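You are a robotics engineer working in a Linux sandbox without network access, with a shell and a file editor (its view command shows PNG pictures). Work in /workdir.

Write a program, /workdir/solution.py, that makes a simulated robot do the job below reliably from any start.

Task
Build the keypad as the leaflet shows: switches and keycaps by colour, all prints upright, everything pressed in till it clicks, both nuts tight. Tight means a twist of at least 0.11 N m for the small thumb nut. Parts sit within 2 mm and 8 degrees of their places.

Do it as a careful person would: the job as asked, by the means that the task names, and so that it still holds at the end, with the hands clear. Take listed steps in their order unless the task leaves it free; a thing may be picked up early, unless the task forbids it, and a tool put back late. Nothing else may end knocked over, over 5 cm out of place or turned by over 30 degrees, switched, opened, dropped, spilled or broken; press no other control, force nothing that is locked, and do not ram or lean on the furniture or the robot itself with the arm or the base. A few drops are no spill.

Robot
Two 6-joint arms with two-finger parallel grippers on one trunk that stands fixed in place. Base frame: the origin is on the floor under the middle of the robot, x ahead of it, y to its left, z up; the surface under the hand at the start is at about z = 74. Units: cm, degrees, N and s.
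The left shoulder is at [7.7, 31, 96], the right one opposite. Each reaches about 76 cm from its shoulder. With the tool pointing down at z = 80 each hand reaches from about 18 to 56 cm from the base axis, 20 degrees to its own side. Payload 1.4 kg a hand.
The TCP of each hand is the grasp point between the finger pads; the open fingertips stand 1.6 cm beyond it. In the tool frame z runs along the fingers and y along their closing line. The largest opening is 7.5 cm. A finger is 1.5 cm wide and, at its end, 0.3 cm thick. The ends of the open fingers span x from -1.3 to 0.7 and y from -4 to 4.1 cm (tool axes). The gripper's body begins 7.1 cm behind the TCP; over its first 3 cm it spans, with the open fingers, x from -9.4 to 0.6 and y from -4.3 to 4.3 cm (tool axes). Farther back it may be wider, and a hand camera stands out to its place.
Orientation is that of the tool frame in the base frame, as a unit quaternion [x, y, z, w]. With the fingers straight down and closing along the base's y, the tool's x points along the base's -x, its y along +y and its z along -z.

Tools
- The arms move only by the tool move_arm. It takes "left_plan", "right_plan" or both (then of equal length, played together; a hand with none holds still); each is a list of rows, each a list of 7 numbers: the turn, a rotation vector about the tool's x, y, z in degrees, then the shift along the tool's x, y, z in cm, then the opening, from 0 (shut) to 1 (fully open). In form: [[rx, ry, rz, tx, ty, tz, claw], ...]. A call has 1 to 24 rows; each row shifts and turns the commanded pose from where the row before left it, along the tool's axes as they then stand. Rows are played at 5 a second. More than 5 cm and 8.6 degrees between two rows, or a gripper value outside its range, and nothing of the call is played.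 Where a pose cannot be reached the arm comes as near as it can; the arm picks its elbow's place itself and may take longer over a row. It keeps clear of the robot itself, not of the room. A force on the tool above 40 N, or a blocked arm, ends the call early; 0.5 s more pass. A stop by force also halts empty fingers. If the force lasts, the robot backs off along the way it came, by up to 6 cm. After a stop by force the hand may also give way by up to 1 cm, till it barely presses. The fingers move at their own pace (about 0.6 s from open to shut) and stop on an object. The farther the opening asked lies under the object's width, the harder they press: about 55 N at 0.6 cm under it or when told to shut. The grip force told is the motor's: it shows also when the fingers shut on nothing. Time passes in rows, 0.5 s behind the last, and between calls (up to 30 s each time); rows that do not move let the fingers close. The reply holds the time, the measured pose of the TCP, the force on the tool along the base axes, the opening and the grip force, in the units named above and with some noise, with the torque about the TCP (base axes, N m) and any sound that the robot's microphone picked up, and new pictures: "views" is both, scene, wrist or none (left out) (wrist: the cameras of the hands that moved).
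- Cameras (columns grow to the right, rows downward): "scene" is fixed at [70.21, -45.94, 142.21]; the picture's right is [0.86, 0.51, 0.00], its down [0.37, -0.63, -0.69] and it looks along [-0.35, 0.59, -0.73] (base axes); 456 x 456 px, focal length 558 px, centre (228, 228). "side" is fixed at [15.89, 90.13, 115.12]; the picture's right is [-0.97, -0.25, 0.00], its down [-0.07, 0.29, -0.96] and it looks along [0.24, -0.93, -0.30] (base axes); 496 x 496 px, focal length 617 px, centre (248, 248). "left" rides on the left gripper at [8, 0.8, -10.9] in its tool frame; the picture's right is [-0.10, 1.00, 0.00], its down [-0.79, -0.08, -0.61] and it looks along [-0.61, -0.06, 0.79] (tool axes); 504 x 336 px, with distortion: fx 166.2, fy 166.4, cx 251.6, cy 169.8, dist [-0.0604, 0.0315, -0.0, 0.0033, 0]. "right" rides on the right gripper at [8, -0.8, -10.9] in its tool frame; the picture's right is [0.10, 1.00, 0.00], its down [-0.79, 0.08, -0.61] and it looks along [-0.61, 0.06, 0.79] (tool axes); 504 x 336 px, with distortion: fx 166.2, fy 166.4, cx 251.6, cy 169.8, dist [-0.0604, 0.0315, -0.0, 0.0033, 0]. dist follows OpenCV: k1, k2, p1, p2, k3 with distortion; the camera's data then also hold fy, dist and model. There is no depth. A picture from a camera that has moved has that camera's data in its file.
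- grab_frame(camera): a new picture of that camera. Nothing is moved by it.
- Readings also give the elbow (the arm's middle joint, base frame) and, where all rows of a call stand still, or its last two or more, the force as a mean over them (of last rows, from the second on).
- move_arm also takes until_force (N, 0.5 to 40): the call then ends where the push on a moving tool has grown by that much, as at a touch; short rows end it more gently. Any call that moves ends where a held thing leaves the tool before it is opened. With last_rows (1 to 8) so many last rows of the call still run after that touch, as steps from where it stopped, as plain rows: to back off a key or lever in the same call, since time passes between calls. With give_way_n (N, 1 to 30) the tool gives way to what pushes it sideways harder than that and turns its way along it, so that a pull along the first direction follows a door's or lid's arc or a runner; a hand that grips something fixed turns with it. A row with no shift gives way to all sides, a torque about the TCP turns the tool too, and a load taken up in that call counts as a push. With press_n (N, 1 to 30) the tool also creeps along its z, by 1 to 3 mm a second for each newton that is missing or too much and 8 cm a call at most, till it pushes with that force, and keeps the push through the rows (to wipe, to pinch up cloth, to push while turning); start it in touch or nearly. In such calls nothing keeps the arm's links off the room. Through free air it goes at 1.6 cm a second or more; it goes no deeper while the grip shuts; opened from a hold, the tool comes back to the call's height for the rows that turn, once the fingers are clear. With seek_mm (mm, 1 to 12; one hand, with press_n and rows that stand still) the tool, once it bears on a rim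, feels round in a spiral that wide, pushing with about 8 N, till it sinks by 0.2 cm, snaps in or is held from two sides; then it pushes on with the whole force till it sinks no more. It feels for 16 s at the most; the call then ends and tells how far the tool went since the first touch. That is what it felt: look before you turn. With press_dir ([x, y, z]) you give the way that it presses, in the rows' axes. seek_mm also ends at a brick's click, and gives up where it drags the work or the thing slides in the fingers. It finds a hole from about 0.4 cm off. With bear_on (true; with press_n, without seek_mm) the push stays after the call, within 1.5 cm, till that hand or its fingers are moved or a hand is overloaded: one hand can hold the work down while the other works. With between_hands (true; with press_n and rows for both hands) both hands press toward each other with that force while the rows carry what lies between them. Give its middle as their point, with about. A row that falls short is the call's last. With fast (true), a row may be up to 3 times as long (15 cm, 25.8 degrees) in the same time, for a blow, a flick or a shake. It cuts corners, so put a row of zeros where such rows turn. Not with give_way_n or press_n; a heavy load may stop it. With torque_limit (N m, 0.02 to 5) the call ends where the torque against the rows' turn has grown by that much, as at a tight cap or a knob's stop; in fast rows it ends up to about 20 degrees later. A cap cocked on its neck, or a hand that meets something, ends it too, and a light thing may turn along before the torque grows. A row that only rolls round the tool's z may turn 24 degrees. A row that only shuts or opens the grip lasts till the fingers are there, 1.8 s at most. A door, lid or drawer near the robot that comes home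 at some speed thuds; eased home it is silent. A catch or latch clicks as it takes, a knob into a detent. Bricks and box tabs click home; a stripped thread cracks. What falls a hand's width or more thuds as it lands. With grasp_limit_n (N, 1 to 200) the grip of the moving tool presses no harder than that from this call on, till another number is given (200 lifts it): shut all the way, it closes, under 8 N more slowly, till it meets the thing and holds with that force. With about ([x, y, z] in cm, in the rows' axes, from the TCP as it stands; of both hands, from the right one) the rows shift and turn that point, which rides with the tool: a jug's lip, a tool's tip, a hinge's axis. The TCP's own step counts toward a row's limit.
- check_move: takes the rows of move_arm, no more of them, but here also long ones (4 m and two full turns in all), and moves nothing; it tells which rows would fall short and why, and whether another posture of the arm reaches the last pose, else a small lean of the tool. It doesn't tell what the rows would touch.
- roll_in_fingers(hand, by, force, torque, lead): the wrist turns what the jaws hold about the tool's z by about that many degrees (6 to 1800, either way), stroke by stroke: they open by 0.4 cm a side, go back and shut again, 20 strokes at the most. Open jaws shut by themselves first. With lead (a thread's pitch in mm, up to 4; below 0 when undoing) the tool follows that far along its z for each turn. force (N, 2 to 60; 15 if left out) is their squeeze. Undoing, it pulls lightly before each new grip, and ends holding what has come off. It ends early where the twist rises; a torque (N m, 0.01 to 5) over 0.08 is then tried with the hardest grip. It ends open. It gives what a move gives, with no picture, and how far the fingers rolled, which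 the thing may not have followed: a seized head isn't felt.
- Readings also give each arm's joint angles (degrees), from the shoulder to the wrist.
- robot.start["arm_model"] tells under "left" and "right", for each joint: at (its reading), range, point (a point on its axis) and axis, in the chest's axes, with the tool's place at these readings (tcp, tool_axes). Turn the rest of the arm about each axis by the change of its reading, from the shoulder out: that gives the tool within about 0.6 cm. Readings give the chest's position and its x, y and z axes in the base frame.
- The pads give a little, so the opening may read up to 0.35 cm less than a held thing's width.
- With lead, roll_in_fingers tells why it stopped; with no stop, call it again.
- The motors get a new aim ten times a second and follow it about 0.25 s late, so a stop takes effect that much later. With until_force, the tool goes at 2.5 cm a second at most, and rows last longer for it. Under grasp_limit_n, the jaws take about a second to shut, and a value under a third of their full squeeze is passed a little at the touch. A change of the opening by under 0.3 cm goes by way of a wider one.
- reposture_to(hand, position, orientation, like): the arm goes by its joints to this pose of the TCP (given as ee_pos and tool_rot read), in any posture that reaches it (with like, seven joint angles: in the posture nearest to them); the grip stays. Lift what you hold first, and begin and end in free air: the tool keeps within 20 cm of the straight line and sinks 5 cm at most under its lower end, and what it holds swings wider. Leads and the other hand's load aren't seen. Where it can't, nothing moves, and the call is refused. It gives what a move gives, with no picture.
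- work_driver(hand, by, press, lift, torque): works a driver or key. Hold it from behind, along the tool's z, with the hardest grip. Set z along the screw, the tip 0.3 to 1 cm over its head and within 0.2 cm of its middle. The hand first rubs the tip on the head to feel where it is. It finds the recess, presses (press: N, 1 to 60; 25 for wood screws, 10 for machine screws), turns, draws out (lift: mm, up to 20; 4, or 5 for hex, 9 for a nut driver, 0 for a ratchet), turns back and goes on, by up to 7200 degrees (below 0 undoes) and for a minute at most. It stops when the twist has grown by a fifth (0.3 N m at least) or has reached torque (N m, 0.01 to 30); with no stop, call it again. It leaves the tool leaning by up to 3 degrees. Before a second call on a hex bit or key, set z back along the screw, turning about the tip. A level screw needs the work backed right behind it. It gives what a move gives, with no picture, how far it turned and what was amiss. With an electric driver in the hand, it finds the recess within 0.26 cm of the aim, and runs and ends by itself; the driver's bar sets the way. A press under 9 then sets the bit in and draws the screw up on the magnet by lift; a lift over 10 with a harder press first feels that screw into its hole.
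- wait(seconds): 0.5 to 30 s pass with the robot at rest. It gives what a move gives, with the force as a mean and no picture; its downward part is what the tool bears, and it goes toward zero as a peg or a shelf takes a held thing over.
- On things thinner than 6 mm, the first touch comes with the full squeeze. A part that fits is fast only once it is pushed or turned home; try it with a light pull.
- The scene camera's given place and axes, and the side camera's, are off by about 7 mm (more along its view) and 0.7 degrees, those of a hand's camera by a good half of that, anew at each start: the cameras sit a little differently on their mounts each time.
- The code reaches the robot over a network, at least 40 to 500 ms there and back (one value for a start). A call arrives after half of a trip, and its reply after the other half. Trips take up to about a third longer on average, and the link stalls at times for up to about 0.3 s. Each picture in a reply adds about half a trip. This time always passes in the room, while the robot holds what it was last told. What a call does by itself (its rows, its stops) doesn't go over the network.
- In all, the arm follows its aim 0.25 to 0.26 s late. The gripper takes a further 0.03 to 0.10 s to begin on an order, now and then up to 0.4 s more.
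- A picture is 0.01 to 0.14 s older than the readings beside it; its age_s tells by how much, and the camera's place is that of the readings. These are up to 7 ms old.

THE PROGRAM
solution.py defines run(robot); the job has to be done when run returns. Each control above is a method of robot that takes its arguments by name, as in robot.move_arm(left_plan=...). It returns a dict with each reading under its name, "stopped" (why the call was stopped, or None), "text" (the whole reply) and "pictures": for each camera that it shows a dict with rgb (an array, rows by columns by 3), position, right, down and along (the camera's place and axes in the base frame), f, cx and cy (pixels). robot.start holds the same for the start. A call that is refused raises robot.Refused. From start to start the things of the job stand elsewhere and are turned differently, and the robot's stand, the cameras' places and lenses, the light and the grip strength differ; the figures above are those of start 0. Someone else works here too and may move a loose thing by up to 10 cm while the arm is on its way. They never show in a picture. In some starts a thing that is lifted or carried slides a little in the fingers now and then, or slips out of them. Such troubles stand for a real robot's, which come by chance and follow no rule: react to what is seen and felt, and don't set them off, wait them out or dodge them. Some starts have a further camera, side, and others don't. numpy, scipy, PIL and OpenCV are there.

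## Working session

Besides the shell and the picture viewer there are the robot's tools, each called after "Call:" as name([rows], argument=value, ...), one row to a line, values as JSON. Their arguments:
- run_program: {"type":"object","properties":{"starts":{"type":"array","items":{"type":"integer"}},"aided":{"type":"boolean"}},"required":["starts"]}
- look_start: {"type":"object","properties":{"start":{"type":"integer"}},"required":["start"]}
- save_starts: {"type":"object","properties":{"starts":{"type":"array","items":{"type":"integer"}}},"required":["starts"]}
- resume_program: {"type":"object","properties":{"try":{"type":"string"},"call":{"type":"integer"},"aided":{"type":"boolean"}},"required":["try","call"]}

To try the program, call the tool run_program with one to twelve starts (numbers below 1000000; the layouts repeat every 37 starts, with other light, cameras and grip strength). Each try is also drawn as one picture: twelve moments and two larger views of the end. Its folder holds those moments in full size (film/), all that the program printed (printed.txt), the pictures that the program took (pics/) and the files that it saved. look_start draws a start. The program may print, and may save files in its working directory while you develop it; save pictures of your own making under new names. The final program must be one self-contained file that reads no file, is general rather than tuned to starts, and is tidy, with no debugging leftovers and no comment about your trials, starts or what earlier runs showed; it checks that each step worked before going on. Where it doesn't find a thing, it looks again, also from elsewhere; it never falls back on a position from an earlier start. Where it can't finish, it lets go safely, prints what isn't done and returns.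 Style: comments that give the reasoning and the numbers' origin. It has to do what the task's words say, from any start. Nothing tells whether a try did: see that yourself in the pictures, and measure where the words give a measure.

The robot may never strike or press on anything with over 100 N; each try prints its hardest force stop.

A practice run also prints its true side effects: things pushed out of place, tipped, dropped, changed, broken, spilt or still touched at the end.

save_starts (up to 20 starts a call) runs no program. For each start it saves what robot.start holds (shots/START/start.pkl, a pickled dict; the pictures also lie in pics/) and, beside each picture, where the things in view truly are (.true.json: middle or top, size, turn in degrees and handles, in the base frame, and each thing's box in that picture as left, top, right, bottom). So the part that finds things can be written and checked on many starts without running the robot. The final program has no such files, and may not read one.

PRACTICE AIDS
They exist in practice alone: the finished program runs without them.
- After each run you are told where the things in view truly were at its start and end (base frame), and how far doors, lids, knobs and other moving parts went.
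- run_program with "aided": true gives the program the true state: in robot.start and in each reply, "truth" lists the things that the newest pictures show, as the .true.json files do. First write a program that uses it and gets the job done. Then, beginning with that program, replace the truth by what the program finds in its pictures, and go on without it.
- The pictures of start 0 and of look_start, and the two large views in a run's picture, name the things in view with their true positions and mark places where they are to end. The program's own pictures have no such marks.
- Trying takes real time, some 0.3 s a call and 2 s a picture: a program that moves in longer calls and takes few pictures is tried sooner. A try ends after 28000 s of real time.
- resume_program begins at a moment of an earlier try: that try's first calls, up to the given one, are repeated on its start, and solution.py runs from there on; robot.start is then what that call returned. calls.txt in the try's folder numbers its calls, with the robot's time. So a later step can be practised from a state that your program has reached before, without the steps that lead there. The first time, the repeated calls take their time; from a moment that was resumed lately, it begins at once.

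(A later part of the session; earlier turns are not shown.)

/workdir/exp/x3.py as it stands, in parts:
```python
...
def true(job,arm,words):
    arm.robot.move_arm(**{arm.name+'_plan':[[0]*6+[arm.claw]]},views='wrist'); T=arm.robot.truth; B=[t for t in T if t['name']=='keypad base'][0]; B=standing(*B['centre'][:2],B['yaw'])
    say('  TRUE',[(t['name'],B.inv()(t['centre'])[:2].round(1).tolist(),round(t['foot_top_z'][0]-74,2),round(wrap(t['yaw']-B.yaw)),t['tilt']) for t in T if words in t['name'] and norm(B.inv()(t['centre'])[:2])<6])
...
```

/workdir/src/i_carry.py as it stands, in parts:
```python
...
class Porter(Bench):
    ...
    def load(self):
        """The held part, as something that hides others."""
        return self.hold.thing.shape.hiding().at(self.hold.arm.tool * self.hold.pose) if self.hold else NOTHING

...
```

View /tmp/show.png

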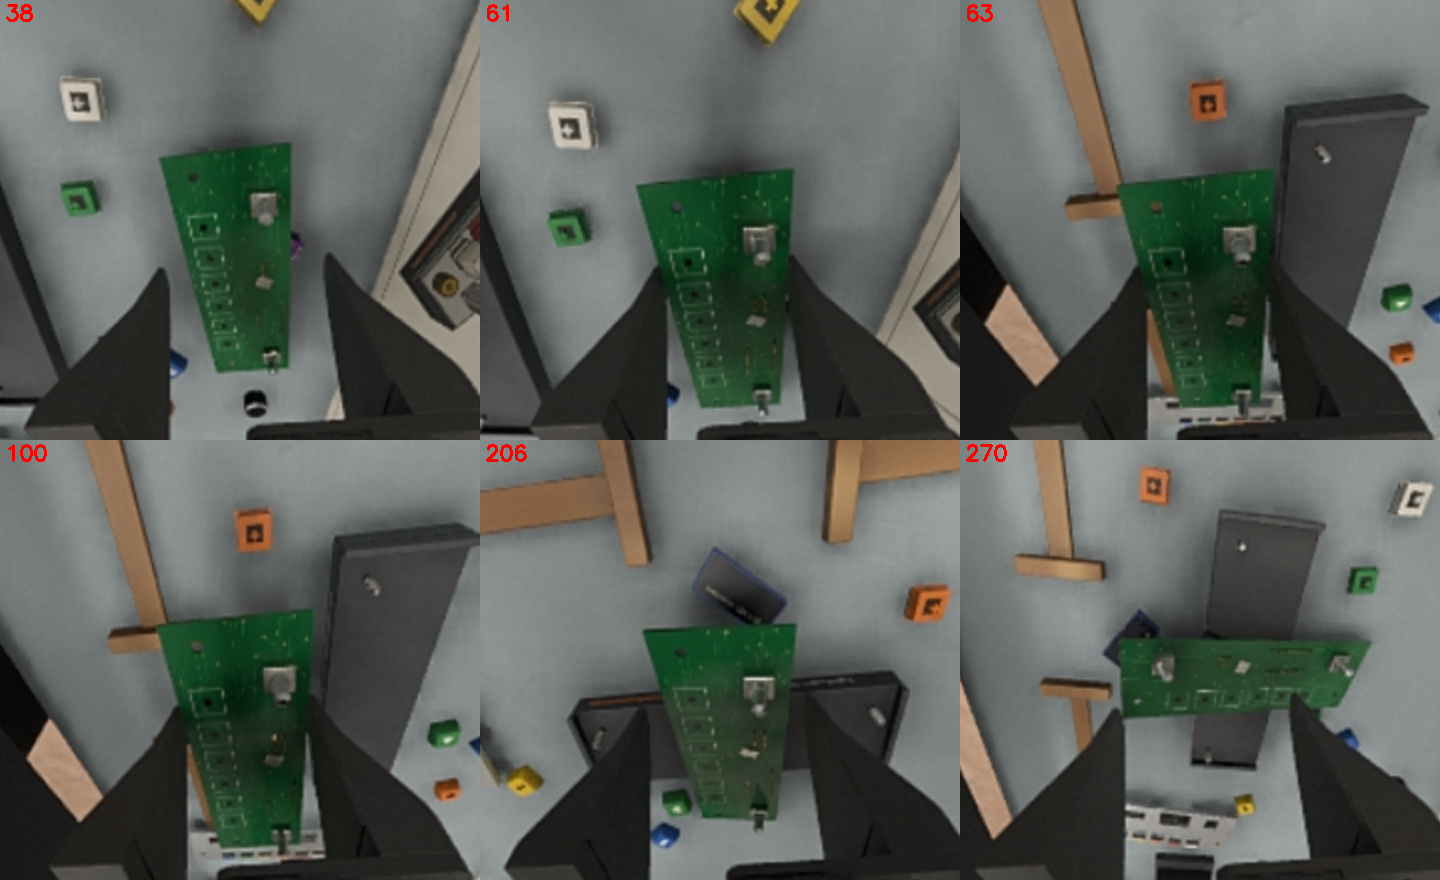

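Call:
run_program(starts=[990818,909946,65488,783610,462731,380307,239098,103766,296868,752585,670139,505855])

```text
start 990818: the program ran to its end; ended at 1480 s after 996 calls; force stops 0; side effects: none; picture: runs/039_start990818/film.png
truly, at the start (base frame, cm): keypad base middle [46.1, 3.4, 75.7], turned -90.0 degrees; keypad circuit board middle [31.6, 10.9, 76.2], turned -73.0 degrees; switch plate middle [32.1, -14.5, 75.4], turned 69.0 degrees; small thumb nut middle [54.1, 21.0, 74.5], turned -69.0 degrees; black knob middle [58.4, 15.4, 74.7], turned 172.0 degrees; small thumb nut middle [57.0, -12.2, 74.5], turned 52.0 degrees; black knob middle [55.7, -19.8, 74.7], turned 15.0 degrees; blue display module middle [58.9, 9.0, 74.6], turned 89.0 degrees; purple controller module middle [54.9, -1.8, 74.8], turned -78.0 degrees; blue key switch middle [44.5, 24.6, 74.8], turned -168.0 degrees; blue keycap middle [54.8, -7.1, 74.5], turned -115.0 degrees; green key switch middle [40.3, 0.1, 74.8], turned -139.0 degrees; green keycap middle [50.9, -11.2, 74.5], turned -82.0 degrees; yellow key switch middle [51.0, 24.7, 74.8], turned -100.0 degrees; yellow keycap middle [45.5, -11.3, 74.5], turned 40.0 degrees; orange key switch middle [54.5, 3.3, 74.8], turned 77.0 degrees
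truly, at the end (base frame, cm): keypad base middle [46.1, 3.4, 75.7], turned -90.0 degrees; keypad circuit board middle [46.0, 3.4, 76.8], turned -90.0 degrees; switch plate middle [46.0, 3.4, 76.2], turned -90.0 degrees; small thumb nut middle [44.6, 10.8, 77.0], turned 106.0 degrees; black knob middle [47.6, 9.4, 77.7], turned 83.0 degrees; small thumb nut middle [44.5, -4.0, 77.0], turned -47.0 degrees; black knob middle [47.5, -2.6, 77.7], turned 106.0 degrees; blue display module middle [47.5, 5.6, 76.6], turned -90.0 degrees; purple controller module middle [47.5, 1.1, 76.8], turned -90.0 degrees; blue key switch middle [44.6, 8.2, 76.7], turned 179.0 degrees; blue keycap middle [44.6, 8.2, 77.7], turned -91.0 degrees; green key switch middle [44.5, 6.3, 76.7], turned 180.0 degrees; green keycap middle [44.5, 6.3, 77.7], turned -91.0 degrees; yellow key switch middle [44.5, 4.4, 76.7], turned 179.0 degrees; yellow keycap middle [44.5, 4.4, 77.7], turned -90.0 degrees; orange key switch middle [44.5, 2.5, 76.7], turned 0.0 degrees
The green board is in its place.
The white plate is in its place.
The brass nut is in its place.
The brass nut is in its place.
The navy display is in its place.
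The purple controller is in its place.
Trying again: the blue switch is not where it was.
The blue switch is in its place.
The green switch is in its place.
The yellow switch is in its place.
The orange switch is in its place.
The red switch is in its place.
The white switch is in its place.
The blue cap is in its place.
The green cap is in its place.
The yellow cap is in its place.
The orange cap is in its place.
The red cap is in its place.
The white cap is in its place.
The black knob is in its place.
The black knob is in its place.
The keypad is built: all catches hold and both nuts are tight.

start 909946: the program ran to its end; ended at 1789 s after 1147 calls; force stops 0; side effects: none; picture: runs/039_start909946/film.png
truly, at the start (base frame, cm): keypad base middle [52.1, 9.0, 75.7], turned -91.0 degrees; keypad circuit board middle [38.9, 16.5, 76.2], turned -77.0 degrees; switch plate middle [40.9, -8.4, 75.3], turned -178.0 degrees; small thumb nut middle [58.6, 19.6, 74.5], turned 0.0 degrees; black knob middle [46.3, 6.8, 74.7], turned -105.0 degrees; small thumb nut middle [66.1, -11.1, 74.5], turned -99.0 degrees; black knob middle [37.3, -15.5, 74.7], turned -11.0 degrees; blue display module middle [67.4, 22.7, 74.6], turned -56.0 degrees; purple controller module middle [33.6, 28.8, 74.8], turned -21.0 degrees; blue key switch middle [46.4, 14.3, 74.8], turned 129.0 degrees; blue keycap middle [58.9, -0.9, 74.5], turned 65.0 degrees; green key switch middle [47.5, 24.9, 74.8], turned -77.0 degrees; green keycap middle [51.9, -4.5, 74.5], turned 2.0 degrees; yellow key switch middle [62.9, 20.3, 74.8], turned -24.0 degrees; yellow keycap middle [47.0, -2.8, 74.5], turned -169.0 degrees; orange key switch middle [51.6, 24.6, 74.8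], turned -69.0 degrees
truly, at the end (base frame, cm): keypad base middle [52.0, 9.0, 75.7], turned -91.0 degrees; keypad circuit board middle [52.0, 9.1, 76.8], turned -91.0 degrees; switch plate middle [52.0, 9.0, 76.2], turned -91.0 degrees; small thumb nut middle [50.4, 1.7, 77.0], turned -72.0 degrees; black knob middle [53.3, 3.0, 77.7], turned -136.0 degrees; small thumb nut middle [50.7, 16.5, 77.0], turned 29.0 degrees; black knob middle [53.6, 15.0, 77.7], turned -42.0 degrees; blue display module middle [53.5, 11.2, 76.6], turned -91.0 degrees; purple controller module middle [53.4, 6.7, 76.8], turned -91.0 degrees; blue key switch middle [50.6, 13.8, 76.7], turned -1.0 degrees; blue keycap middle [50.6, 13.8, 77.7], turned -92.0 degrees; green key switch middle [50.5, 11.9, 76.7], turned 179.0 degrees; green keycap middle [50.5, 11.9, 77.7], turned -91.0 degrees; yellow key switch middle [50.5, 10.0, 76.7], turned -91.0 degrees; yellow keycap middle [50.5, 10.0, 77.7], turned -91.0 degrees; orange key switch middle [50.4, 8.1, 76.7], turned 179.0 degrees
The green board is in its place.
The white plate is in its place.
Trying again: the nut has slipped.
Trying again: the nut has slipped.
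The brass nut is in its place.
The brass nut is in its place.
The navy display is in its place.
The purple controller is in its place.
The blue switch is in its place.
The green switch is in its place.
The yellow switch is in its place.
The orange switch is in its place.
The red switch is in its place.
The white switch is in its place.
The blue cap is in its place.
The green cap is in its place.
The yellow cap is in its place.
Trying again: the right arm was stopped on its way.
Trying again: the orange cap had fallen.
The orange cap is in its place.
The red cap is in its place.
The white cap is in its place.
The black knob is in its place.
The black knob is in its place.
The keypad is built: all catches hold and both nuts are tight.

start 65488: the program ran to its end; ended at 1703 s after 1057 calls; force stops 0; side effects: none; picture: runs/039_start65488/film.png
truly, at the start (base frame, cm): keypad base middle [44.1, 3.7, 75.7], turned -94.0 degrees; keypad circuit board middle [31.7, 14.8, 76.2], turned -78.0 degrees; switch plate middle [43.4, -10.4, 74.9], turned -179.0 degrees; small thumb nut middle [54.3, 14.0, 74.5], turned -61.0 degrees; black knob middle [56.8, 5.2, 74.7], turned -50.0 degrees; small thumb nut middle [62.4, -13.1, 74.5], turned 169.0 degrees; black knob middle [57.1, -1.0, 74.7], turned 172.0 degrees; blue display module middle [56.4, 23.8, 74.6], turned -54.0 degrees; purple controller module middle [63.6, 14.0, 74.8], turned -172.0 degrees; blue key switch middle [59.8, 18.2, 74.8], turned -106.0 degrees; blue keycap middle [52.7, 4.0, 74.5], turned -161.0 degrees; green key switch middle [41.2, 16.9, 74.8], turned -111.0 degrees; green keycap middle [53.7, -11.3, 74.5], turned -120.0 degrees; yellow key switch middle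 [48.4, 20.9, 74.8], turned -160.0 degrees; yellow keycap middle [49.2, -11.6, 74.5], turned 129.0 degrees; orange key switch middle [44.7, 16.7, 74.8], turned -81.0 degrees
truly, at the end (base frame, cm): keypad base middle [44.0, 3.7, 75.7], turned -94.0 degrees; keypad circuit board middle [44.1, 3.7, 76.8], turned -94.0 degrees; switch plate middle [44.0, 3.7, 76.2], turned -94.0 degrees; small thumb nut middle [43.1, 11.2, 77.0], turned -68.0 degrees; black knob middle [45.9, 9.5, 77.7], turned -115.0 degrees; small thumb nut middle [42.0, -3.6, 77.0], turned 66.0 degrees; black knob middle [45.2, -2.4, 77.7], turned 137.0 degrees; blue display module middle [45.7, 5.8, 76.6], turned -94.0 degrees; purple controller module middle [45.4, 1.3, 76.8], turned -94.0 degrees; blue key switch middle [42.9, 8.5, 76.7], turned 177.0 degrees; blue keycap middle [42.9, 8.5, 77.7], turned -94.0 degrees; green key switch middle [42.7, 6.6, 76.7], turned 85.0 degrees; green keycap middle [42.7, 6.6, 77.7], turned -94.0 degrees; yellow key switch middle [42.6, 4.7, 76.7], turned 86.0 degrees; yellow keycap middle [42.6, 4.7, 77.7], turned -93.0 degrees; orange key switch middle [42.5, 2.8, 76.7], turned -93.0 degrees
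The green board is in its place.
The white plate is in its place.
The brass nut is in its place.
The brass nut is in its place.
The navy display is in its place.
The purple controller is in its place.
The blue switch is in its place.
The green switch is in its place.
The yellow switch is in its place.
The orange switch is in its place.
The red switch is in its place.
The white switch is in its place.
The blue cap is in its place.
The green cap is in its place.
The yellow cap is in its place.
The orange cap is in its place.
The red cap is in its place.
The white cap is in its place.
The black knob is in its place.
The black knob is in its place.
The keypad is built: all catches hold and both nuts are tight.

start 783610: the program ran to its end; ended at 1316 s after 852 calls; force stops 0; side effects: none; picture: runs/039_start783610/film.png
truly, at the start (base frame, cm): keypad base middle [36.0, -2.2, 75.7], turned -90.0 degrees; keypad circuit board middle [20.6, -0.4, 76.2], turned 117.0 degrees; switch plate middle [42.9, -18.1, 75.1], turned 170.0 degrees; small thumb nut middle [42.0, 16.9, 74.5], turned -145.0 degrees; black knob middle [42.8, 4.6, 74.7], turned -126.0 degrees; black knob middle [48.8, 17.0, 74.7], turned -76.0 degrees; blue display module middle [43.5, -0.8, 74.6], turned 121.0 degrees; purple controller module middle [51.7, -6.0, 74.8], turned -177.0 degrees; blue key switch middle [30.5, 18.5, 74.8], turned -2.0 degrees; blue keycap middle [42.4, -10.9, 74.5], turned 118.0 degrees; green key switch middle [37.6, 16.1, 74.8], turned -45.0 degrees; green keycap middle [30.3, -16.2, 74.5], turned -59.0 degrees; yellow key switch middle [37.0, 19.9, 74.8], turned 143.0 degrees; yellow keycap middle [27.3, -0.9, 74.5], turned 70.0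 degrees; orange key switch middle [47.2, 4.8, 74.8], turned 35.0 degrees; orange keycap middle [51.0, -11.1, 74.5], turned -93.0 degrees
truly, at the end (base frame, cm): keypad base middle [36.0, -2.2, 75.7], turned -90.0 degrees; keypad circuit board middle [36.0, -2.2, 76.8], turned -90.0 degrees; switch plate middle [36.0, -2.2, 76.2], turned -90.0 degrees; small thumb nut middle [34.5, 5.2, 77.0], turned 87.0 degrees; black knob middle [37.5, 3.8, 77.7], turned 111.0 degrees; small thumb nut middle [34.6, -9.6, 77.0], turned -138.0 degrees; black knob middle [37.6, -8.2, 77.7], turned 71.0 degrees; blue display module middle [37.5, 0.0, 76.6], turned -89.0 degrees; purple controller module middle [37.5, -4.5, 76.8], turned -89.0 degrees; blue key switch middle [34.5, 2.5, 76.7], turned 0.0 degrees; blue keycap middle [34.5, 2.5, 77.7], turned -90.0 degrees; green key switch middle [34.5, 0.6, 76.7], turned 180.0 degrees; green keycap middle [34.5, 0.6, 77.7], turned -90.0 degrees; yellow key switch middle [34.5, -1.3, 76.7], turned 90.0 degrees; yellow keycap middle [34.5, -1.3, 77.7], turned -89.0 degrees; orange key switch middle [34.5, -3.2, 76.7], turned -90.0 degrees
The green board is in its place.
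The white plate is in its place.
The brass nut is in its place.
The brass nut is in its place.
The navy display is in its place.
The purple controller is in its place.
The blue switch is in its place.
The green switch is in its place.
The yellow switch is in its place.
The orange switch is in its place.
The red switch is in its place.
The white switch is in its place.
The blue cap is in its place.
The green cap is in its place.
The yellow cap is in its place.
The orange cap is in its place.
The red cap is in its place.
The white cap is in its place.
The black knob is in its place.
The black knob is in its place.
The keypad is built: all catches hold and both nuts are tight.

start 462731: the program ran to its end; ended at 3543 s after 2014 calls; force stops 0; side effects: none; picture: runs/039_start462731/film.png
truly, at the start (base frame, cm): keypad base middle [46.0, 7.8, 75.7], turned -90.0 degrees; keypad circuit board middle [32.4, 16.5, 76.2], turned 92.0 degrees; switch plate middle [44.3, -9.6, 75.2], turned 153.0 degrees; small thumb nut middle [61.5, 13.1, 74.5], turned 90.0 degrees; black knob middle [52.4, 10.6, 74.7], turned -155.0 degrees; small thumb nut middle [62.0, -6.6, 74.5], turned -4.0 degrees; black knob middle [62.3, 26.9, 74.7], turned -77.0 degrees; blue display module middle [57.5, 20.9, 74.6], turned -174.0 degrees; purple controller module middle [59.6, 8.0, 74.8], turned -19.0 degrees; blue key switch middle [45.8, 30.2, 74.8], turned -49.0 degrees; blue keycap middle [54.1, 2.9, 74.5], turned -100.0 degrees; green key switch middle [40.7, 22.4, 74.8], turned -97.0 degrees; green keycap middle [52.2, -7.7, 74.5], turned -88.0 degrees; yellow key switch middle [56.2, 26.5, 74.8], turned -57.0 degrees; yellow keycap middle [56.3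, -5.7, 74.5], turned 64.0 degrees; orange key switch middle [53.7, 15.1, 74.8], turned 120.0 degrees
truly, at the end (base frame, cm): keypad base middle [45.9, 7.9, 75.7], turned -89.0 degrees; keypad circuit board middle [46.0, 7.9, 76.8], turned -89.0 degrees; switch plate middle [46.0, 7.9, 76.2], turned -89.0 degrees; small thumb nut middle [44.3, 15.2, 77.0], turned -9.0 degrees; black knob middle [52.4, 10.6, 74.7], turned -155.0 degrees; small thumb nut middle [44.5, 0.4, 77.0], turned 46.0 degrees; black knob middle [62.3, 26.9, 74.7], turned -77.0 degrees; blue display module middle [47.4, 10.1, 76.6], turned -89.0 degrees; purple controller module middle [47.5, 5.6, 76.8], turned -89.0 degrees; blue key switch middle [44.4, 12.6, 76.7], turned -89.0 degrees; blue keycap middle [44.4, 12.6, 77.7], turned -90.0 degrees; green key switch middle [44.4, 10.7, 76.7], turned -180.0 degrees; green keycap middle [44.4, 10.7, 77.7], turned -90.0 degrees; yellow key switch middle [44.4, 8.8, 76.7], turned -179.0 degrees; yellow keycap middle [44.4, 8.8, 77.7], turned -90.0 degrees; orange key switch middle [44.5, 6.9, 76.7], turned 1.0 degrees
Trying again: the board has slipped.
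The green board is in its place.
The white plate is in its place.
The brass nut is in its place.
The brass nut is in its place.
The navy display is in its place.
The purple controller is in its place.
The blue switch is in its place.
The green switch is in its place.
The yellow switch is in its place.
The orange switch is in its place.
The red switch is in its place.
The white switch is in its place.
Trying again: the left arm was stopped on its way.
Trying again: the jaws did not close on the blue cap as they should.
Trying again: the blue cap had fallen.
Trying again: the blue cap had fallen.
The blue cap is in its place.
The green cap is in its place.
The yellow cap is in its place.
Trying again: the orange cap does not click.
Trying again: the orange cap finds no hole.
Trying again: the orange cap finds no hole.
Trying again: the orange cap finds no hole.
Trying again: the orange cap finds no hole.
Trying again: the orange cap finds no hole.
Trying again: the orange cap finds no hole.
Trying again: the orange cap finds no hole.
Trying again: the orange cap finds no hole.
Trying again: the orange cap finds no hole.
Not finished: too much has gone wrong. Still to do: orange cap, red cap, white cap, black knob, black knob

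start 380307: the program ran to its end; ended at 741 s after 496 calls; force stops 0; side effects: none; picture: runs/039_start380307/film.png
truly, at the start (base frame, cm): keypad base middle [36.0, 2.8, 75.7], turned -90.0 degrees; keypad circuit board middle [51.0, 3.5, 76.1], turned -79.0 degrees; switch plate middle [29.9, -15.4, 75.4], turned -6.0 degrees; small thumb nut middle [45.0, 25.1, 74.5], turned -51.0 degrees; black knob middle [25.3, 24.2, 74.7], turned 85.0 degrees; small thumb nut middle [54.6, -21.8, 74.5], turned 100.0 degrees; black knob middle [53.2, -8.5, 74.7], turned 35.0 degrees; blue display module middle [28.3, 3.6, 74.6], turned 51.0 degrees; purple controller module middle [52.6, 6.0, 74.9], turned -108.0 degrees; blue key switch middle [40.3, 21.4, 74.8], turned -146.0 degrees; blue keycap middle [46.4, -3.7, 74.5], turned -46.0 degrees; green key switch middle [42.6, 8.9, 74.8], turned -82.0 degrees; green keycap middle [42.5, -1.9, 74.5], turned -80.0 degrees; yellow key switch middle [50.4, 17.1, 74.8], turned 147.0 degrees; yellow keycap middle [39.2, -12.4, 74.5], turned -69.0 degrees; orange key switch middle [29.6, 12.3, 74.8], turned -91.0 degrees
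truly, at the end (base frame, cm): keypad base middle [36.0, 2.8, 75.7], turned -90.0 degrees; keypad circuit board middle [35.2, 0.5, 78.1], turned -98.0 degrees; switch plate middle [29.9, -15.4, 75.4], turned -6.0 degrees; small thumb nut middle [45.0, 25.1, 74.5], turned -51.0 degrees; black knob middle [25.3, 24.2, 74.7], turned 85.0 degrees; small thumb nut middle [54.6, -21.8, 74.5], turned 100.0 degrees; black knob middle [53.2, -8.5, 74.7], turned 35.0 degrees; blue display module middle [28.3, 3.6, 74.6], turned 51.0 degrees; purple controller module middle [36.8, 2.1, 76.7], turned -124.0 degrees; blue key switch middle [40.3, 21.4, 74.8], turned -146.0 degrees; blue keycap middle [46.4, -3.7, 74.5], turned -46.0 degrees; green key switch middle [42.6, 8.9, 74.8], turned -82.0 degrees; green keycap middle [42.5, -1.9, 74.5], turned -80.0 degrees; yellow key switch middle [50.4, 17.0, 74.8], turned 149.0 degrees; yellow keycap middle [39.2, -12.4, 74.5], turned -69.0 degrees; orange key switch middle [29.6, 12.4, 74.8], turned -91.0 degrees
Trying again: the board finds no hole.
Trying again: the board finds no hole.
Trying again: the jaws did not close on the board as they should.
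Trying again: the board is not where it was.
Trying again: the board is not where it was.
Trying again: the board is not where it was.
Trying again: the board is not where it was.
Trying again: the board has slipped.
Trying again: the board is not where it was.
Trying again: the board does not lie flat on its studs.
Trying again: the jaws did not close on the board as they should.
Not finished: the green board would not go in (the jaws did not close on the board as they should). Still to do: green board, white plate, brass nut, brass nut, navy display, purple controller, blue switch, green switch, yellow switch, orange switch, red switch, white switch, blue cap, green cap, yellow cap, orange cap, red cap, white cap, black knob, black knob

start 239098: the program ran to its end; ended at 2018 s after 1080 calls; force stops 0; side effects: none; picture: runs/039_start239098/film.png
truly, at the start (base frame, cm): keypad base middle [41.6, 3.8, 75.7], turned -87.0 degrees; keypad circuit board middle [57.4, 1.6, 76.0], turned 87.0 degrees; switch plate middle [24.7, -10.6, 75.3], turned -91.0 degrees; small thumb nut middle [50.8, 10.9, 74.5], turned -19.0 degrees; black knob middle [61.4, 18.8, 74.7], turned -22.0 degrees; small thumb nut middle [59.7, -14.8, 74.5], turned -49.0 degrees; black knob middle [61.2, 0.6, 74.7], turned -165.0 degrees; blue display module middle [50.4, 0.3, 74.6], turned -96.0 degrees; purple controller module middle [55.0, 5.7, 74.8], turned -177.0 degrees; blue key switch middle [35.9, 25.4, 74.8], turned 163.0 degrees; blue keycap middle [47.6, 6.3, 74.5], turned 114.0 degrees; green key switch middle [34.8, 16.1, 74.8], turned -128.0 degrees; green keycap middle [41.9, -12.1, 74.5], turned -65.0 degrees; yellow key switch middle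 [49.0, 22.3, 74.8], turned -115.0 degrees; yellow keycap middle [33.5, 3.5, 74.5], turned -87.0 degrees; orange key switch middle [35.6, 12.4, 74.8], turned 171.0 degrees
truly, at the end (base frame, cm): keypad base middle [41.6, 3.8, 75.7], turned -87.0 degrees; keypad circuit board middle [41.6, 3.9, 76.8], turned -87.0 degrees; switch plate middle [41.6, 3.9, 76.2], turned -87.0 degrees; small thumb nut middle [39.7, 11.2, 77.0], turned 158.0 degrees; black knob middle [42.8, 10.0, 77.7], turned -109.0 degrees; small thumb nut middle [40.4, -3.6, 77.0], turned -90.0 degrees; black knob middle [43.4, -2.0, 77.7], turned 167.0 degrees; blue display module middle [43.0, 6.2, 76.6], turned -87.0 degrees; purple controller module middle [43.2, 1.7, 76.8], turned -88.0 degrees; blue key switch middle [39.8, 8.6, 76.7], turned 93.0 degrees; blue keycap middle [39.8, 8.6, 77.7], turned -88.0 degrees; green key switch middle [39.9, 6.7, 76.7], turned 93.0 degrees; green keycap middle [39.9, 6.7, 77.7], turned -87.0 degrees; yellow key switch middle [40.0, 4.8, 76.7], turned 93.0 degrees; yellow keycap middle [40.0, 4.8, 77.7], turned -88.0 degrees; orange key switch middle [40.1, 2.9, 76.7], turned 93.0 degrees
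Trying again: the board is not where it was.
Trying again: the board is not where it was.
The green board is in its place.
The white plate is in its place.
The brass nut is in its place.
Trying again: the nut has slipped.
Trying again: the nut has slipped.
The brass nut is in its place.
The navy display is in its place.
Trying again: the controller is not where it was.
The purple controller is in its place.
The blue switch is in its place.
The green switch is in its place.
The yellow switch is in its place.
The orange switch is in its place.
The red switch is in its place.
The white switch is in its place.
The blue cap is in its place.
The green cap is in its place.
The yellow cap is in its place.
The orange cap is in its place.
The red cap is in its place.
The white cap is in its place.
The black knob is in its place.
The black knob is in its place.
The keypad is built: all catches hold and both nuts are tight.

start 103766: the program ran to its end; ended at 2004 s after 1236 calls; force stops 0; side effects: none; picture: runs/039_start103766/film.png
truly, at the start (base frame, cm): keypad base middle [46.0, 2.8, 75.7], turned -90.0 degrees; keypad circuit board middle [33.0, 12.2, 76.2], turned -98.0 degrees; switch plate middle [38.1, -12.2, 75.3], turned -179.0 degrees; small thumb nut middle [57.1, 23.8, 74.5], turned 53.0 degrees; black knob middle [66.5, 24.3, 74.7], turned -140.0 degrees; small thumb nut middle [59.8, -15.0, 74.5], turned -143.0 degrees; black knob middle [52.3, 11.9, 74.7], turned -108.0 degrees; blue display module middle [63.0, -0.8, 74.6], turned 39.0 degrees; purple controller module middle [66.2, -19.2, 74.8], turned 103.0 degrees; blue key switch middle [36.6, 25.4, 74.8], turned 158.0 degrees; blue keycap middle [52.6, -8.4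, 74.5], turned -155.0 degrees; green key switch middle [41.0, 14.8, 74.8], turned 162.0 degrees; green keycap middle [41.8, -13.4, 74.6], turned 57.0 degrees; yellow key switch middle [63.2, 13.2, 74.8], turned -92.0 degrees; yellow keycap middle [39.3, -2.2, 74.5], turned 87.0 degrees; orange key switch middle [52.7, 6.2, 74.8], turned -82.0 degrees
truly, at the end (base frame, cm): keypad base middle [46.0, 2.8, 75.7], turned -89.0 degrees; keypad circuit board middle [46.1, 2.8, 76.8], turned -89.0 degrees; switch plate middle [46.1, 2.8, 76.2], turned -89.0 degrees; small thumb nut middle [44.6, -4.6, 77.0], turned 51.0 degrees; black knob middle [47.6, -3.1, 77.7], turned 130.0 degrees; small thumb nut middle [44.4, 10.2, 77.0], turned 100.0 degrees; black knob middle [47.5, 8.9, 77.7], turned 73.0 degrees; blue display module middle [47.5, 5.1, 76.6], turned -89.0 degrees; purple controller module middle [47.6, 0.6, 76.8], turned -90.0 degrees; blue key switch middle [44.5, 7.6, 76.7], turned 1.0 degrees; blue keycap middle [44.5, 7.6, 77.7], turned -89.0 degrees; green key switch middle [44.5, 5.7, 76.7], turned 91.0 degrees; green keycap middle [44.5, 5.7, 77.7], turned -90.0 degrees; yellow key switch middle [44.6, 3.8, 76.7], turned 91.0 degrees; yellow keycap middle [44.6, 3.8, 77.7], turned -89.0 degrees; orange key switch middle [44.6, 1.8, 76.7], turned -179.0 degrees
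The green board is in its place.
The white plate is in its place.
Trying again: the right arm was stopped on its way.
Trying again: the nut is not where it was.
The brass nut is in its place.
Trying again: the nut has fallen off its stud.
The brass nut is in its place.
The navy display is in its place.
The purple controller is in its place.
The blue switch is in its place.
The green switch is in its place.
The yellow switch is in its place.
The orange switch is in its place.
The red switch is in its place.
Trying again: the jaws did not close on the white switch as they should.
The white switch is in its place.
The blue cap is in its place.
The green cap is in its place.
The yellow cap is in its place.
The orange cap is in its place.
The red cap is in its place.
The white cap is in its place.
The black knob is in its place.
The black knob is in its place.
The keypad is built: all catches hold and both nuts are tight.

start 296868: the program ran to its end; ended at 1572 s after 976 calls; force stops 0; side effects: none; picture: runs/039_start296868/film.png
truly, at the start (base frame, cm): keypad base middle [39.8, 8.7, 75.7], turned -102.0 degrees; keypad circuit board middle [28.6, 14.8, 76.2], turned -90.0 degrees; switch plate middle [50.8, -9.3, 74.2], turned 173.0 degrees; small thumb nut middle [57.3, 29.9, 74.5], turned -123.0 degrees; black knob middle [44.7, 25.9, 74.7], turned -46.0 degrees; small thumb nut middle [53.1, -5.8, 74.5], turned -72.0 degrees; black knob middle [47.1, 18.9, 74.7], turned -14.0 degrees; blue display module middle [54.8, 6.1, 74.6], turned 97.0 degrees; purple controller module middle [51.1, 15.0, 74.8], turned -179.0 degrees; blue key switch middle [31.6, 26.1, 74.8], turned 128.0 degrees; blue keycap middle [48.1, 4.6,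 74.5], turned -72.0 degrees; green key switch middle [37.2, 23.0, 74.8], turned -129.0 degrees; green keycap middle [40.2, -5.8, 74.5], turned -4.0 degrees; yellow key switch middle [53.5, 29.4, 74.8], turned -30.0 degrees; yellow keycap middle [35.7, -6.6, 74.5], turned 140.0 degrees; orange key switch middle [43.0, 21.5, 74.8], turned -87.0 degrees
truly, at the end (base frame, cm): keypad base middle [39.7, 8.7, 75.7], turned -102.0 degrees; keypad circuit board middle [39.7, 8.8, 76.8], turned -102.0 degrees; switch plate middle [39.7, 8.7, 76.2], turned -102.0 degrees; small thumb nut middle [36.8, 1.8, 77.0], turned 95.0 degrees; black knob middle [40.0, 2.6, 77.7], turned -45.0 degrees; small thumb nut middle [39.7, 16.3, 77.0], turned -146.0 degrees; black knob middle [42.4, 14.3, 77.7], turned -117.0 degrees; blue display module middle [41.6, 10.6, 76.6], turned -102.0 degrees; purple controller module middle [40.7, 6.2, 76.8], turned -101.0 degrees; blue key switch middle [39.2, 13.7, 76.7], turned -11.0 degrees; blue keycap middle [39.2, 13.7, 77.7], turned -102.0 degrees; green key switch middle [38.8, 11.8, 76.7], turned 78.0 degrees; green keycap middle [38.8, 11.8, 77.7], turned -102.0 degrees; yellow key switch middle [38.4, 10.0, 76.7], turned 168.0 degrees; yellow keycap middle [38.4, 10.0, 77.7], turned -100.0 degrees; orange key switch middle [38.1, 8.1, 76.7], turned 168.0 degrees
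The green board is in its place.
The white plate is in its place.
The brass nut is in its place.
The brass nut is in its place.
The navy display is in its place.
The purple controller is in its place.
The blue switch is in its place.
The green switch is in its place.
The yellow switch is in its place.
The orange switch is in its place.
The red switch is in its place.
The white switch is in its place.
The blue cap is in its place.
The green cap is in its place.
Trying again: a catch has let go under the taps.
The yellow cap is in its place.
The orange cap is in its place.
The red cap is in its place.
The white cap is in its place.
The black knob is in its place.
Trying again: the knob is not where it was.
The black knob is in its place.
The keypad is built: all catches hold and both nuts are tight.

start 752585: the program ran to its end; ended at 1849 s after 1147 calls; force stops 0; side effects: none; picture: runs/039_start752585/film.png
truly, at the start (base frame, cm): keypad base middle [52.1, 9.0, 75.7], turned -91.0 degrees; keypad circuit board middle [38.9, 16.5, 76.2], turned -77.0 degrees; switch plate middle [40.9, -8.5, 75.3], turned -178.0 degrees; small thumb nut middle [58.6, 19.6, 74.5], turned 0.0 degrees; black knob middle [46.3, 6.7, 74.7], turned -105.0 degrees; small thumb nut middle [66.1, -11.1, 74.5], turned -99.0 degrees; black knob middle [37.3, -15.5, 74.7], turned -11.0 degrees; blue display module middle [67.4, 22.6, 74.6], turned -56.0 degrees; purple controller module middle [33.6, 28.8, 74.8], turned -21.0 degrees; blue key switch middle [46.4, 14.3, 74.8], turned 129.0 degrees; blue keycap middle [58.9, -0.9, 74.5], turned 65.0 degrees; green key switch middle [47.5, 24.9, 74.8], turned -77.0 degrees; green keycap middle [51.8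, -4.6, 74.5], turned 2.0 degrees; yellow key switch middle [62.9, 20.3, 74.8], turned -24.0 degrees; yellow keycap middle [47.0, -2.8, 74.5], turned -169.0 degrees; orange key switch middle [51.6, 24.6, 74.8], turned -69.0 degrees
truly, at the end (base frame, cm): keypad base middle [52.0, 9.0, 75.7], turned -90.0 degrees; keypad circuit board middle [52.0, 9.0, 76.8], turned -91.0 degrees; switch plate middle [52.0, 9.1, 76.2], turned -90.0 degrees; small thumb nut middle [50.5, 16.5, 77.0], turned 139.0 degrees; black knob middle [53.5, 15.0, 77.7], turned -60.0 degrees; small thumb nut middle [50.4, 1.7, 77.0], turned -178.0 degrees; black knob middle [53.4, 3.0, 77.7], turned 18.0 degrees; blue display module middle [53.5, 11.2, 76.6], turned -91.0 degrees; purple controller module middle [53.5, 6.7, 76.8], turned -91.0 degrees; blue key switch middle [50.5, 13.8, 76.7], turned 90.0 degrees; blue keycap middle [50.5, 13.8, 77.7], turned -92.0 degrees; green key switch middle [50.5, 11.9, 76.7], turned 179.0 degrees; green keycap middle [50.5, 11.9, 77.7], turned -91.0 degrees; yellow key switch middle [50.5, 10.0, 76.7], turned -90.0 degrees; yellow keycap middle [50.5, 10.0, 77.7], turned -90.0 degrees; orange key switch middle [50.5, 8.1, 76.7], turned 179.0 degrees
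The green board is in its place.
The white plate is in its place.
The brass nut is in its place.
The brass nut is in its place.
The navy display is in its place.
The purple controller is in its place.
The blue switch is in its place.
The green switch is in its place.
The yellow switch is in its place.
The orange switch is in its place.
The red switch is in its place.
The white switch is in its place.
The blue cap is in its place.
The green cap is in its place.
The yellow cap is in its place.
The orange cap is in its place.
The red cap is in its place.
The white cap is in its place.
Trying again: the knob is not where it was.
The black knob is in its place.
The black knob is in its place.
The keypad is built: all catches hold and both nuts are tight.

start 670139: the program ran to its end; ended at 2006 s after 1274 calls; force stops 1, the hardest at 40 N; side effects: none; picture: runs/039_start670139/film.png
truly, at the start (base frame, cm): keypad base middle [46.1, 3.4, 75.7], turned -90.0 degrees; keypad circuit board middle [31.6, 10.9, 76.2], turned -73.0 degrees; switch plate middle [32.1, -14.4, 75.4], turned 69.0 degrees; small thumb nut middle [54.1, 21.0, 74.5], turned -69.0 degrees; black knob middle [58.4, 15.4, 74.7], turned 172.0 degrees; small thumb nut middle [57.0, -12.2, 74.5], turned 52.0 degrees; black knob middle [55.7, -19.7, 74.7], turned 15.0 degrees; blue display module middle [58.9, 9.1, 74.6], turned 89.0 degrees; purple controller module middle [54.9, -1.8, 74.8], turned -78.0 degrees; blue key switch middle [44.4, 24.6, 74.8], turned -168.0 degrees; blue keycap middle [54.8, -7.0, 74.5], turned -115.0 degrees; green key switch middle [40.3, 0.1, 74.8], turned -139.0 degrees; green keycap middle [50.9, -11.2, 74.5], turned -82.0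 degrees; yellow key switch middle [51.0, 24.8, 74.8], turned -100.0 degrees; yellow keycap middle [45.6, -11.3, 74.5], turned 40.0 degrees; orange key switch middle [54.5, 3.3, 74.8], turned 78.0 degrees
truly, at the end (base frame, cm): keypad base middle [46.1, 3.4, 75.7], turned -90.0 degrees; keypad circuit board middle [46.1, 3.4, 76.8], turned -90.0 degrees; switch plate middle [46.1, 3.4, 76.2], turned -90.0 degrees; small thumb nut middle [44.6, 10.8, 77.0], turned 105.0 degrees; black knob middle [47.7, 9.4, 77.7], turned 81.0 degrees; small thumb nut middle [44.6, -4.0, 77.0], turned -47.0 degrees; black knob middle [47.6, -2.6, 77.7], turned -164.0 degrees; blue display module middle [47.6, 5.6, 76.6], turned -91.0 degrees; purple controller module middle [47.6, 1.1, 76.8], turned -91.0 degrees; blue key switch middle [44.6, 8.2, 76.7], turned 89.0 degrees; blue keycap middle [44.6, 8.2, 77.7], turned -91.0 degrees; green key switch middle [44.6, 6.3, 76.7], turned 89.0 degrees; green keycap middle [44.6, 6.3, 77.7], turned -89.0 degrees; yellow key switch middle [44.6, 4.4, 76.7], turned 179.0 degrees; yellow keycap middle [44.6, 4.4, 77.7], turned -91.0 degrees; orange key switch middle [44.6, 2.5, 76.7], turned 0.0 degrees
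The green board is in its place.
The white plate is in its place.
The brass nut is in its place.
The brass nut is in its place.
Trying again: the display has slipped.
Trying again: the display finds no hole.
Trying again: the display is not where it was.
Trying again: the display is not where it was.
Trying again: the display had fallen.
Trying again: the right hand cannot reach [46.9  6.2 80.6].
Trying again: the right hand cannot reach [46.8  6.2 80.7].
The navy display is in its place.
The purple controller is in its place.
The blue switch is in its place.
The green switch is in its place.
The yellow switch is in its place.
The orange switch is in its place.
The red switch is in its place.
The white switch is in its place.
The blue cap is in its place.
The green cap is in its place.
The yellow cap is in its place.
The orange cap is in its place.
The red cap is in its place.
The white cap is in its place.
The black knob is in its place.
The black knob is in its place.
The keypad is built: all catches hold and both nuts are tight.

start 505855: the program ran to its end; ended at 1312 s after 806 calls; force stops 0; side effects: none; picture: runs/039_start505855/film.png
truly, at the start (base frame, cm): keypad base middle [41.4, 4.3, 75.7], turned -87.0 degrees; keypad circuit board middle [24.7, 1.8, 76.2], turned -118.0 degrees; switch plate middle [33.4, -15.6, 75.4], turned -20.0 degrees; small thumb nut middle [55.8, 18.7, 74.5], turned 94.0 degrees; black knob middle [56.8, 25.2, 74.7], turned -171.0 degrees; small thumb nut middle [56.9, -17.0, 74.5], turned -64.0 degrees; black knob middle [53.9, 3.8, 74.7], turned -172.0 degrees; blue display module middle [58.1, -3.8, 74.6], turned 145.0 degrees; purple controller module middle [52.1, -1.4, 74.8],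 turned -144.0 degrees; blue key switch middle [52.6, 22.7, 74.8], turned 138.0 degrees; blue keycap middle [51.2, -7.7, 74.5], turned -50.0 degrees; green key switch middle [37.2, 19.3, 74.8], turned 95.0 degrees; green keycap middle [34.7, -10.0, 74.5], turned -79.0 degrees; yellow key switch middle [50.1, 13.9, 74.8], turned 116.0 degrees; yellow keycap middle [35.6, -6.2, 74.5], turned 81.0 degrees; orange key switch middle [44.3, 16.7, 74.8], turned -110.0 degrees
truly, at the end (base frame, cm): keypad base middle [41.3, 4.4, 75.7], turned -88.0 degrees; keypad circuit board middle [41.3, 4.4, 76.8], turned -88.0 degrees; switch plate middle [41.3, 4.4, 76.2], turned -88.0 degrees; small thumb nut middle [39.6, 11.7, 77.0], turned -115.0 degrees; black knob middle [56.8, 25.2, 74.7], turned -171.0 degrees; small thumb nut middle [40.1, -3.1, 77.0], turned -135.0 degrees; black knob middle [53.9, 3.8, 74.7], turned -172.0 degrees; blue display module middle [42.7, 6.7, 76.6], turned -88.0 degrees; purple controller module middle [42.9, 2.2, 76.8], turned -89.0 degrees; blue key switch middle [39.7, 9.1, 76.7], turned 92.0 degrees; blue keycap middle [51.2, -7.7, 74.5], turned -50.0 degrees; green key switch middle [39.7, 7.2, 76.7], turned 91.0 degrees; green keycap middle [34.7, -10.0, 74.5], turned -79.0 degrees; yellow key switch middle [39.8, 5.3, 76.7], turned 1.0 degrees; yellow keycap middle [35.6, -6.2, 74.5], turned 81.0 degrees; orange key switch middle [39.9, 3.4, 76.7], turned -179.0 degrees
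The green board is in its place.
The white plate is in its place.
The brass nut is in its place.
The brass nut is in its place.
The navy display is in its place.
The purple controller is in its place.
The blue switch is in its place.
The green switch is in its place.
The yellow switch is in its place.
The orange switch is in its place.
The red switch is in its place.
Not finished: the white switch is nowhere to be seen. Still to do: white switch, blue cap, green cap, yellow cap, orange cap, red cap, white cap, black knob, black knob
```

```bash
cd /workdir; for r in runs/039_*; do echo -n "$r "; stat -c %y $r/film.png | cut -c12-19 | tr '\n' ' '; ls $r/pics | grep -c png; done; ls runs/039_start505855 runs/039_start505855/pics | head -24; cat runs/039_start505855/pics/$(ls runs/039_start505855/pics | grep json | sed -n 6p); tail -3 runs/039_start505855/calls.txt; python - <<'EOF'
import json
for cam in ('scene','side','left','right'):
    try: T=json.load(open(f'/workdir/shots/28/pics/000_{cam}.true.json'))
    except Exception as e: continue
    T=T if isinstance(T,list) else T.get('things',T)
    print(cam,[(t['name'],t['centre']) for t in T if 'white' in t['name']])
EOF
```

```text
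runs/039_start103766 00:00:00 131
runs/039_start239098 00:00:00 123
runs/039_start296868 00:00:00 100
runs/039_start380307 00:00:00 48
runs/039_start462731 00:00:00 187
runs/039_start505855 00:00:00 143
runs/039_start65488 00:00:00 105
runs/039_start670139 00:00:00 138
runs/039_start752585 00:00:00 114
runs/039_start783610 00:00:00 90
runs/039_start909946 00:00:00 128
runs/039_start990818 00:00:00 96
runs/039_start505855:
calls.txt
film
film.png
pics
printed.txt
solution.py

runs/039_start505855/pics:
000_left.json
000_left.png
000_right.json
000_right.png
000_scene.json
000_scene.png
000_side.json
000_side.png
007_left.json
007_left.png
010_left.json
010_left.png
012_left.json
012_left.png
015_left.json
{"position": [39.11, 16.33, 101.09], "right": [-0.8036, 0.5952, -0.005], "down": [0.4679, 0.637, 0.6125], "along": [0.3678, 0.4899, -0.7904], "f": 166.2, "cx": 251.6, "cy": 169.8, "fy": 166.4, "dist": [-0.0604, 0.0315, -0.0, 0.0033, 0], "model": "radial", "age_s": 0.128}804 1307.2 s move_arm
805 1308.0 s move_arm
806 1311.5 s move_arm
scene []
side []
left []
right []
```

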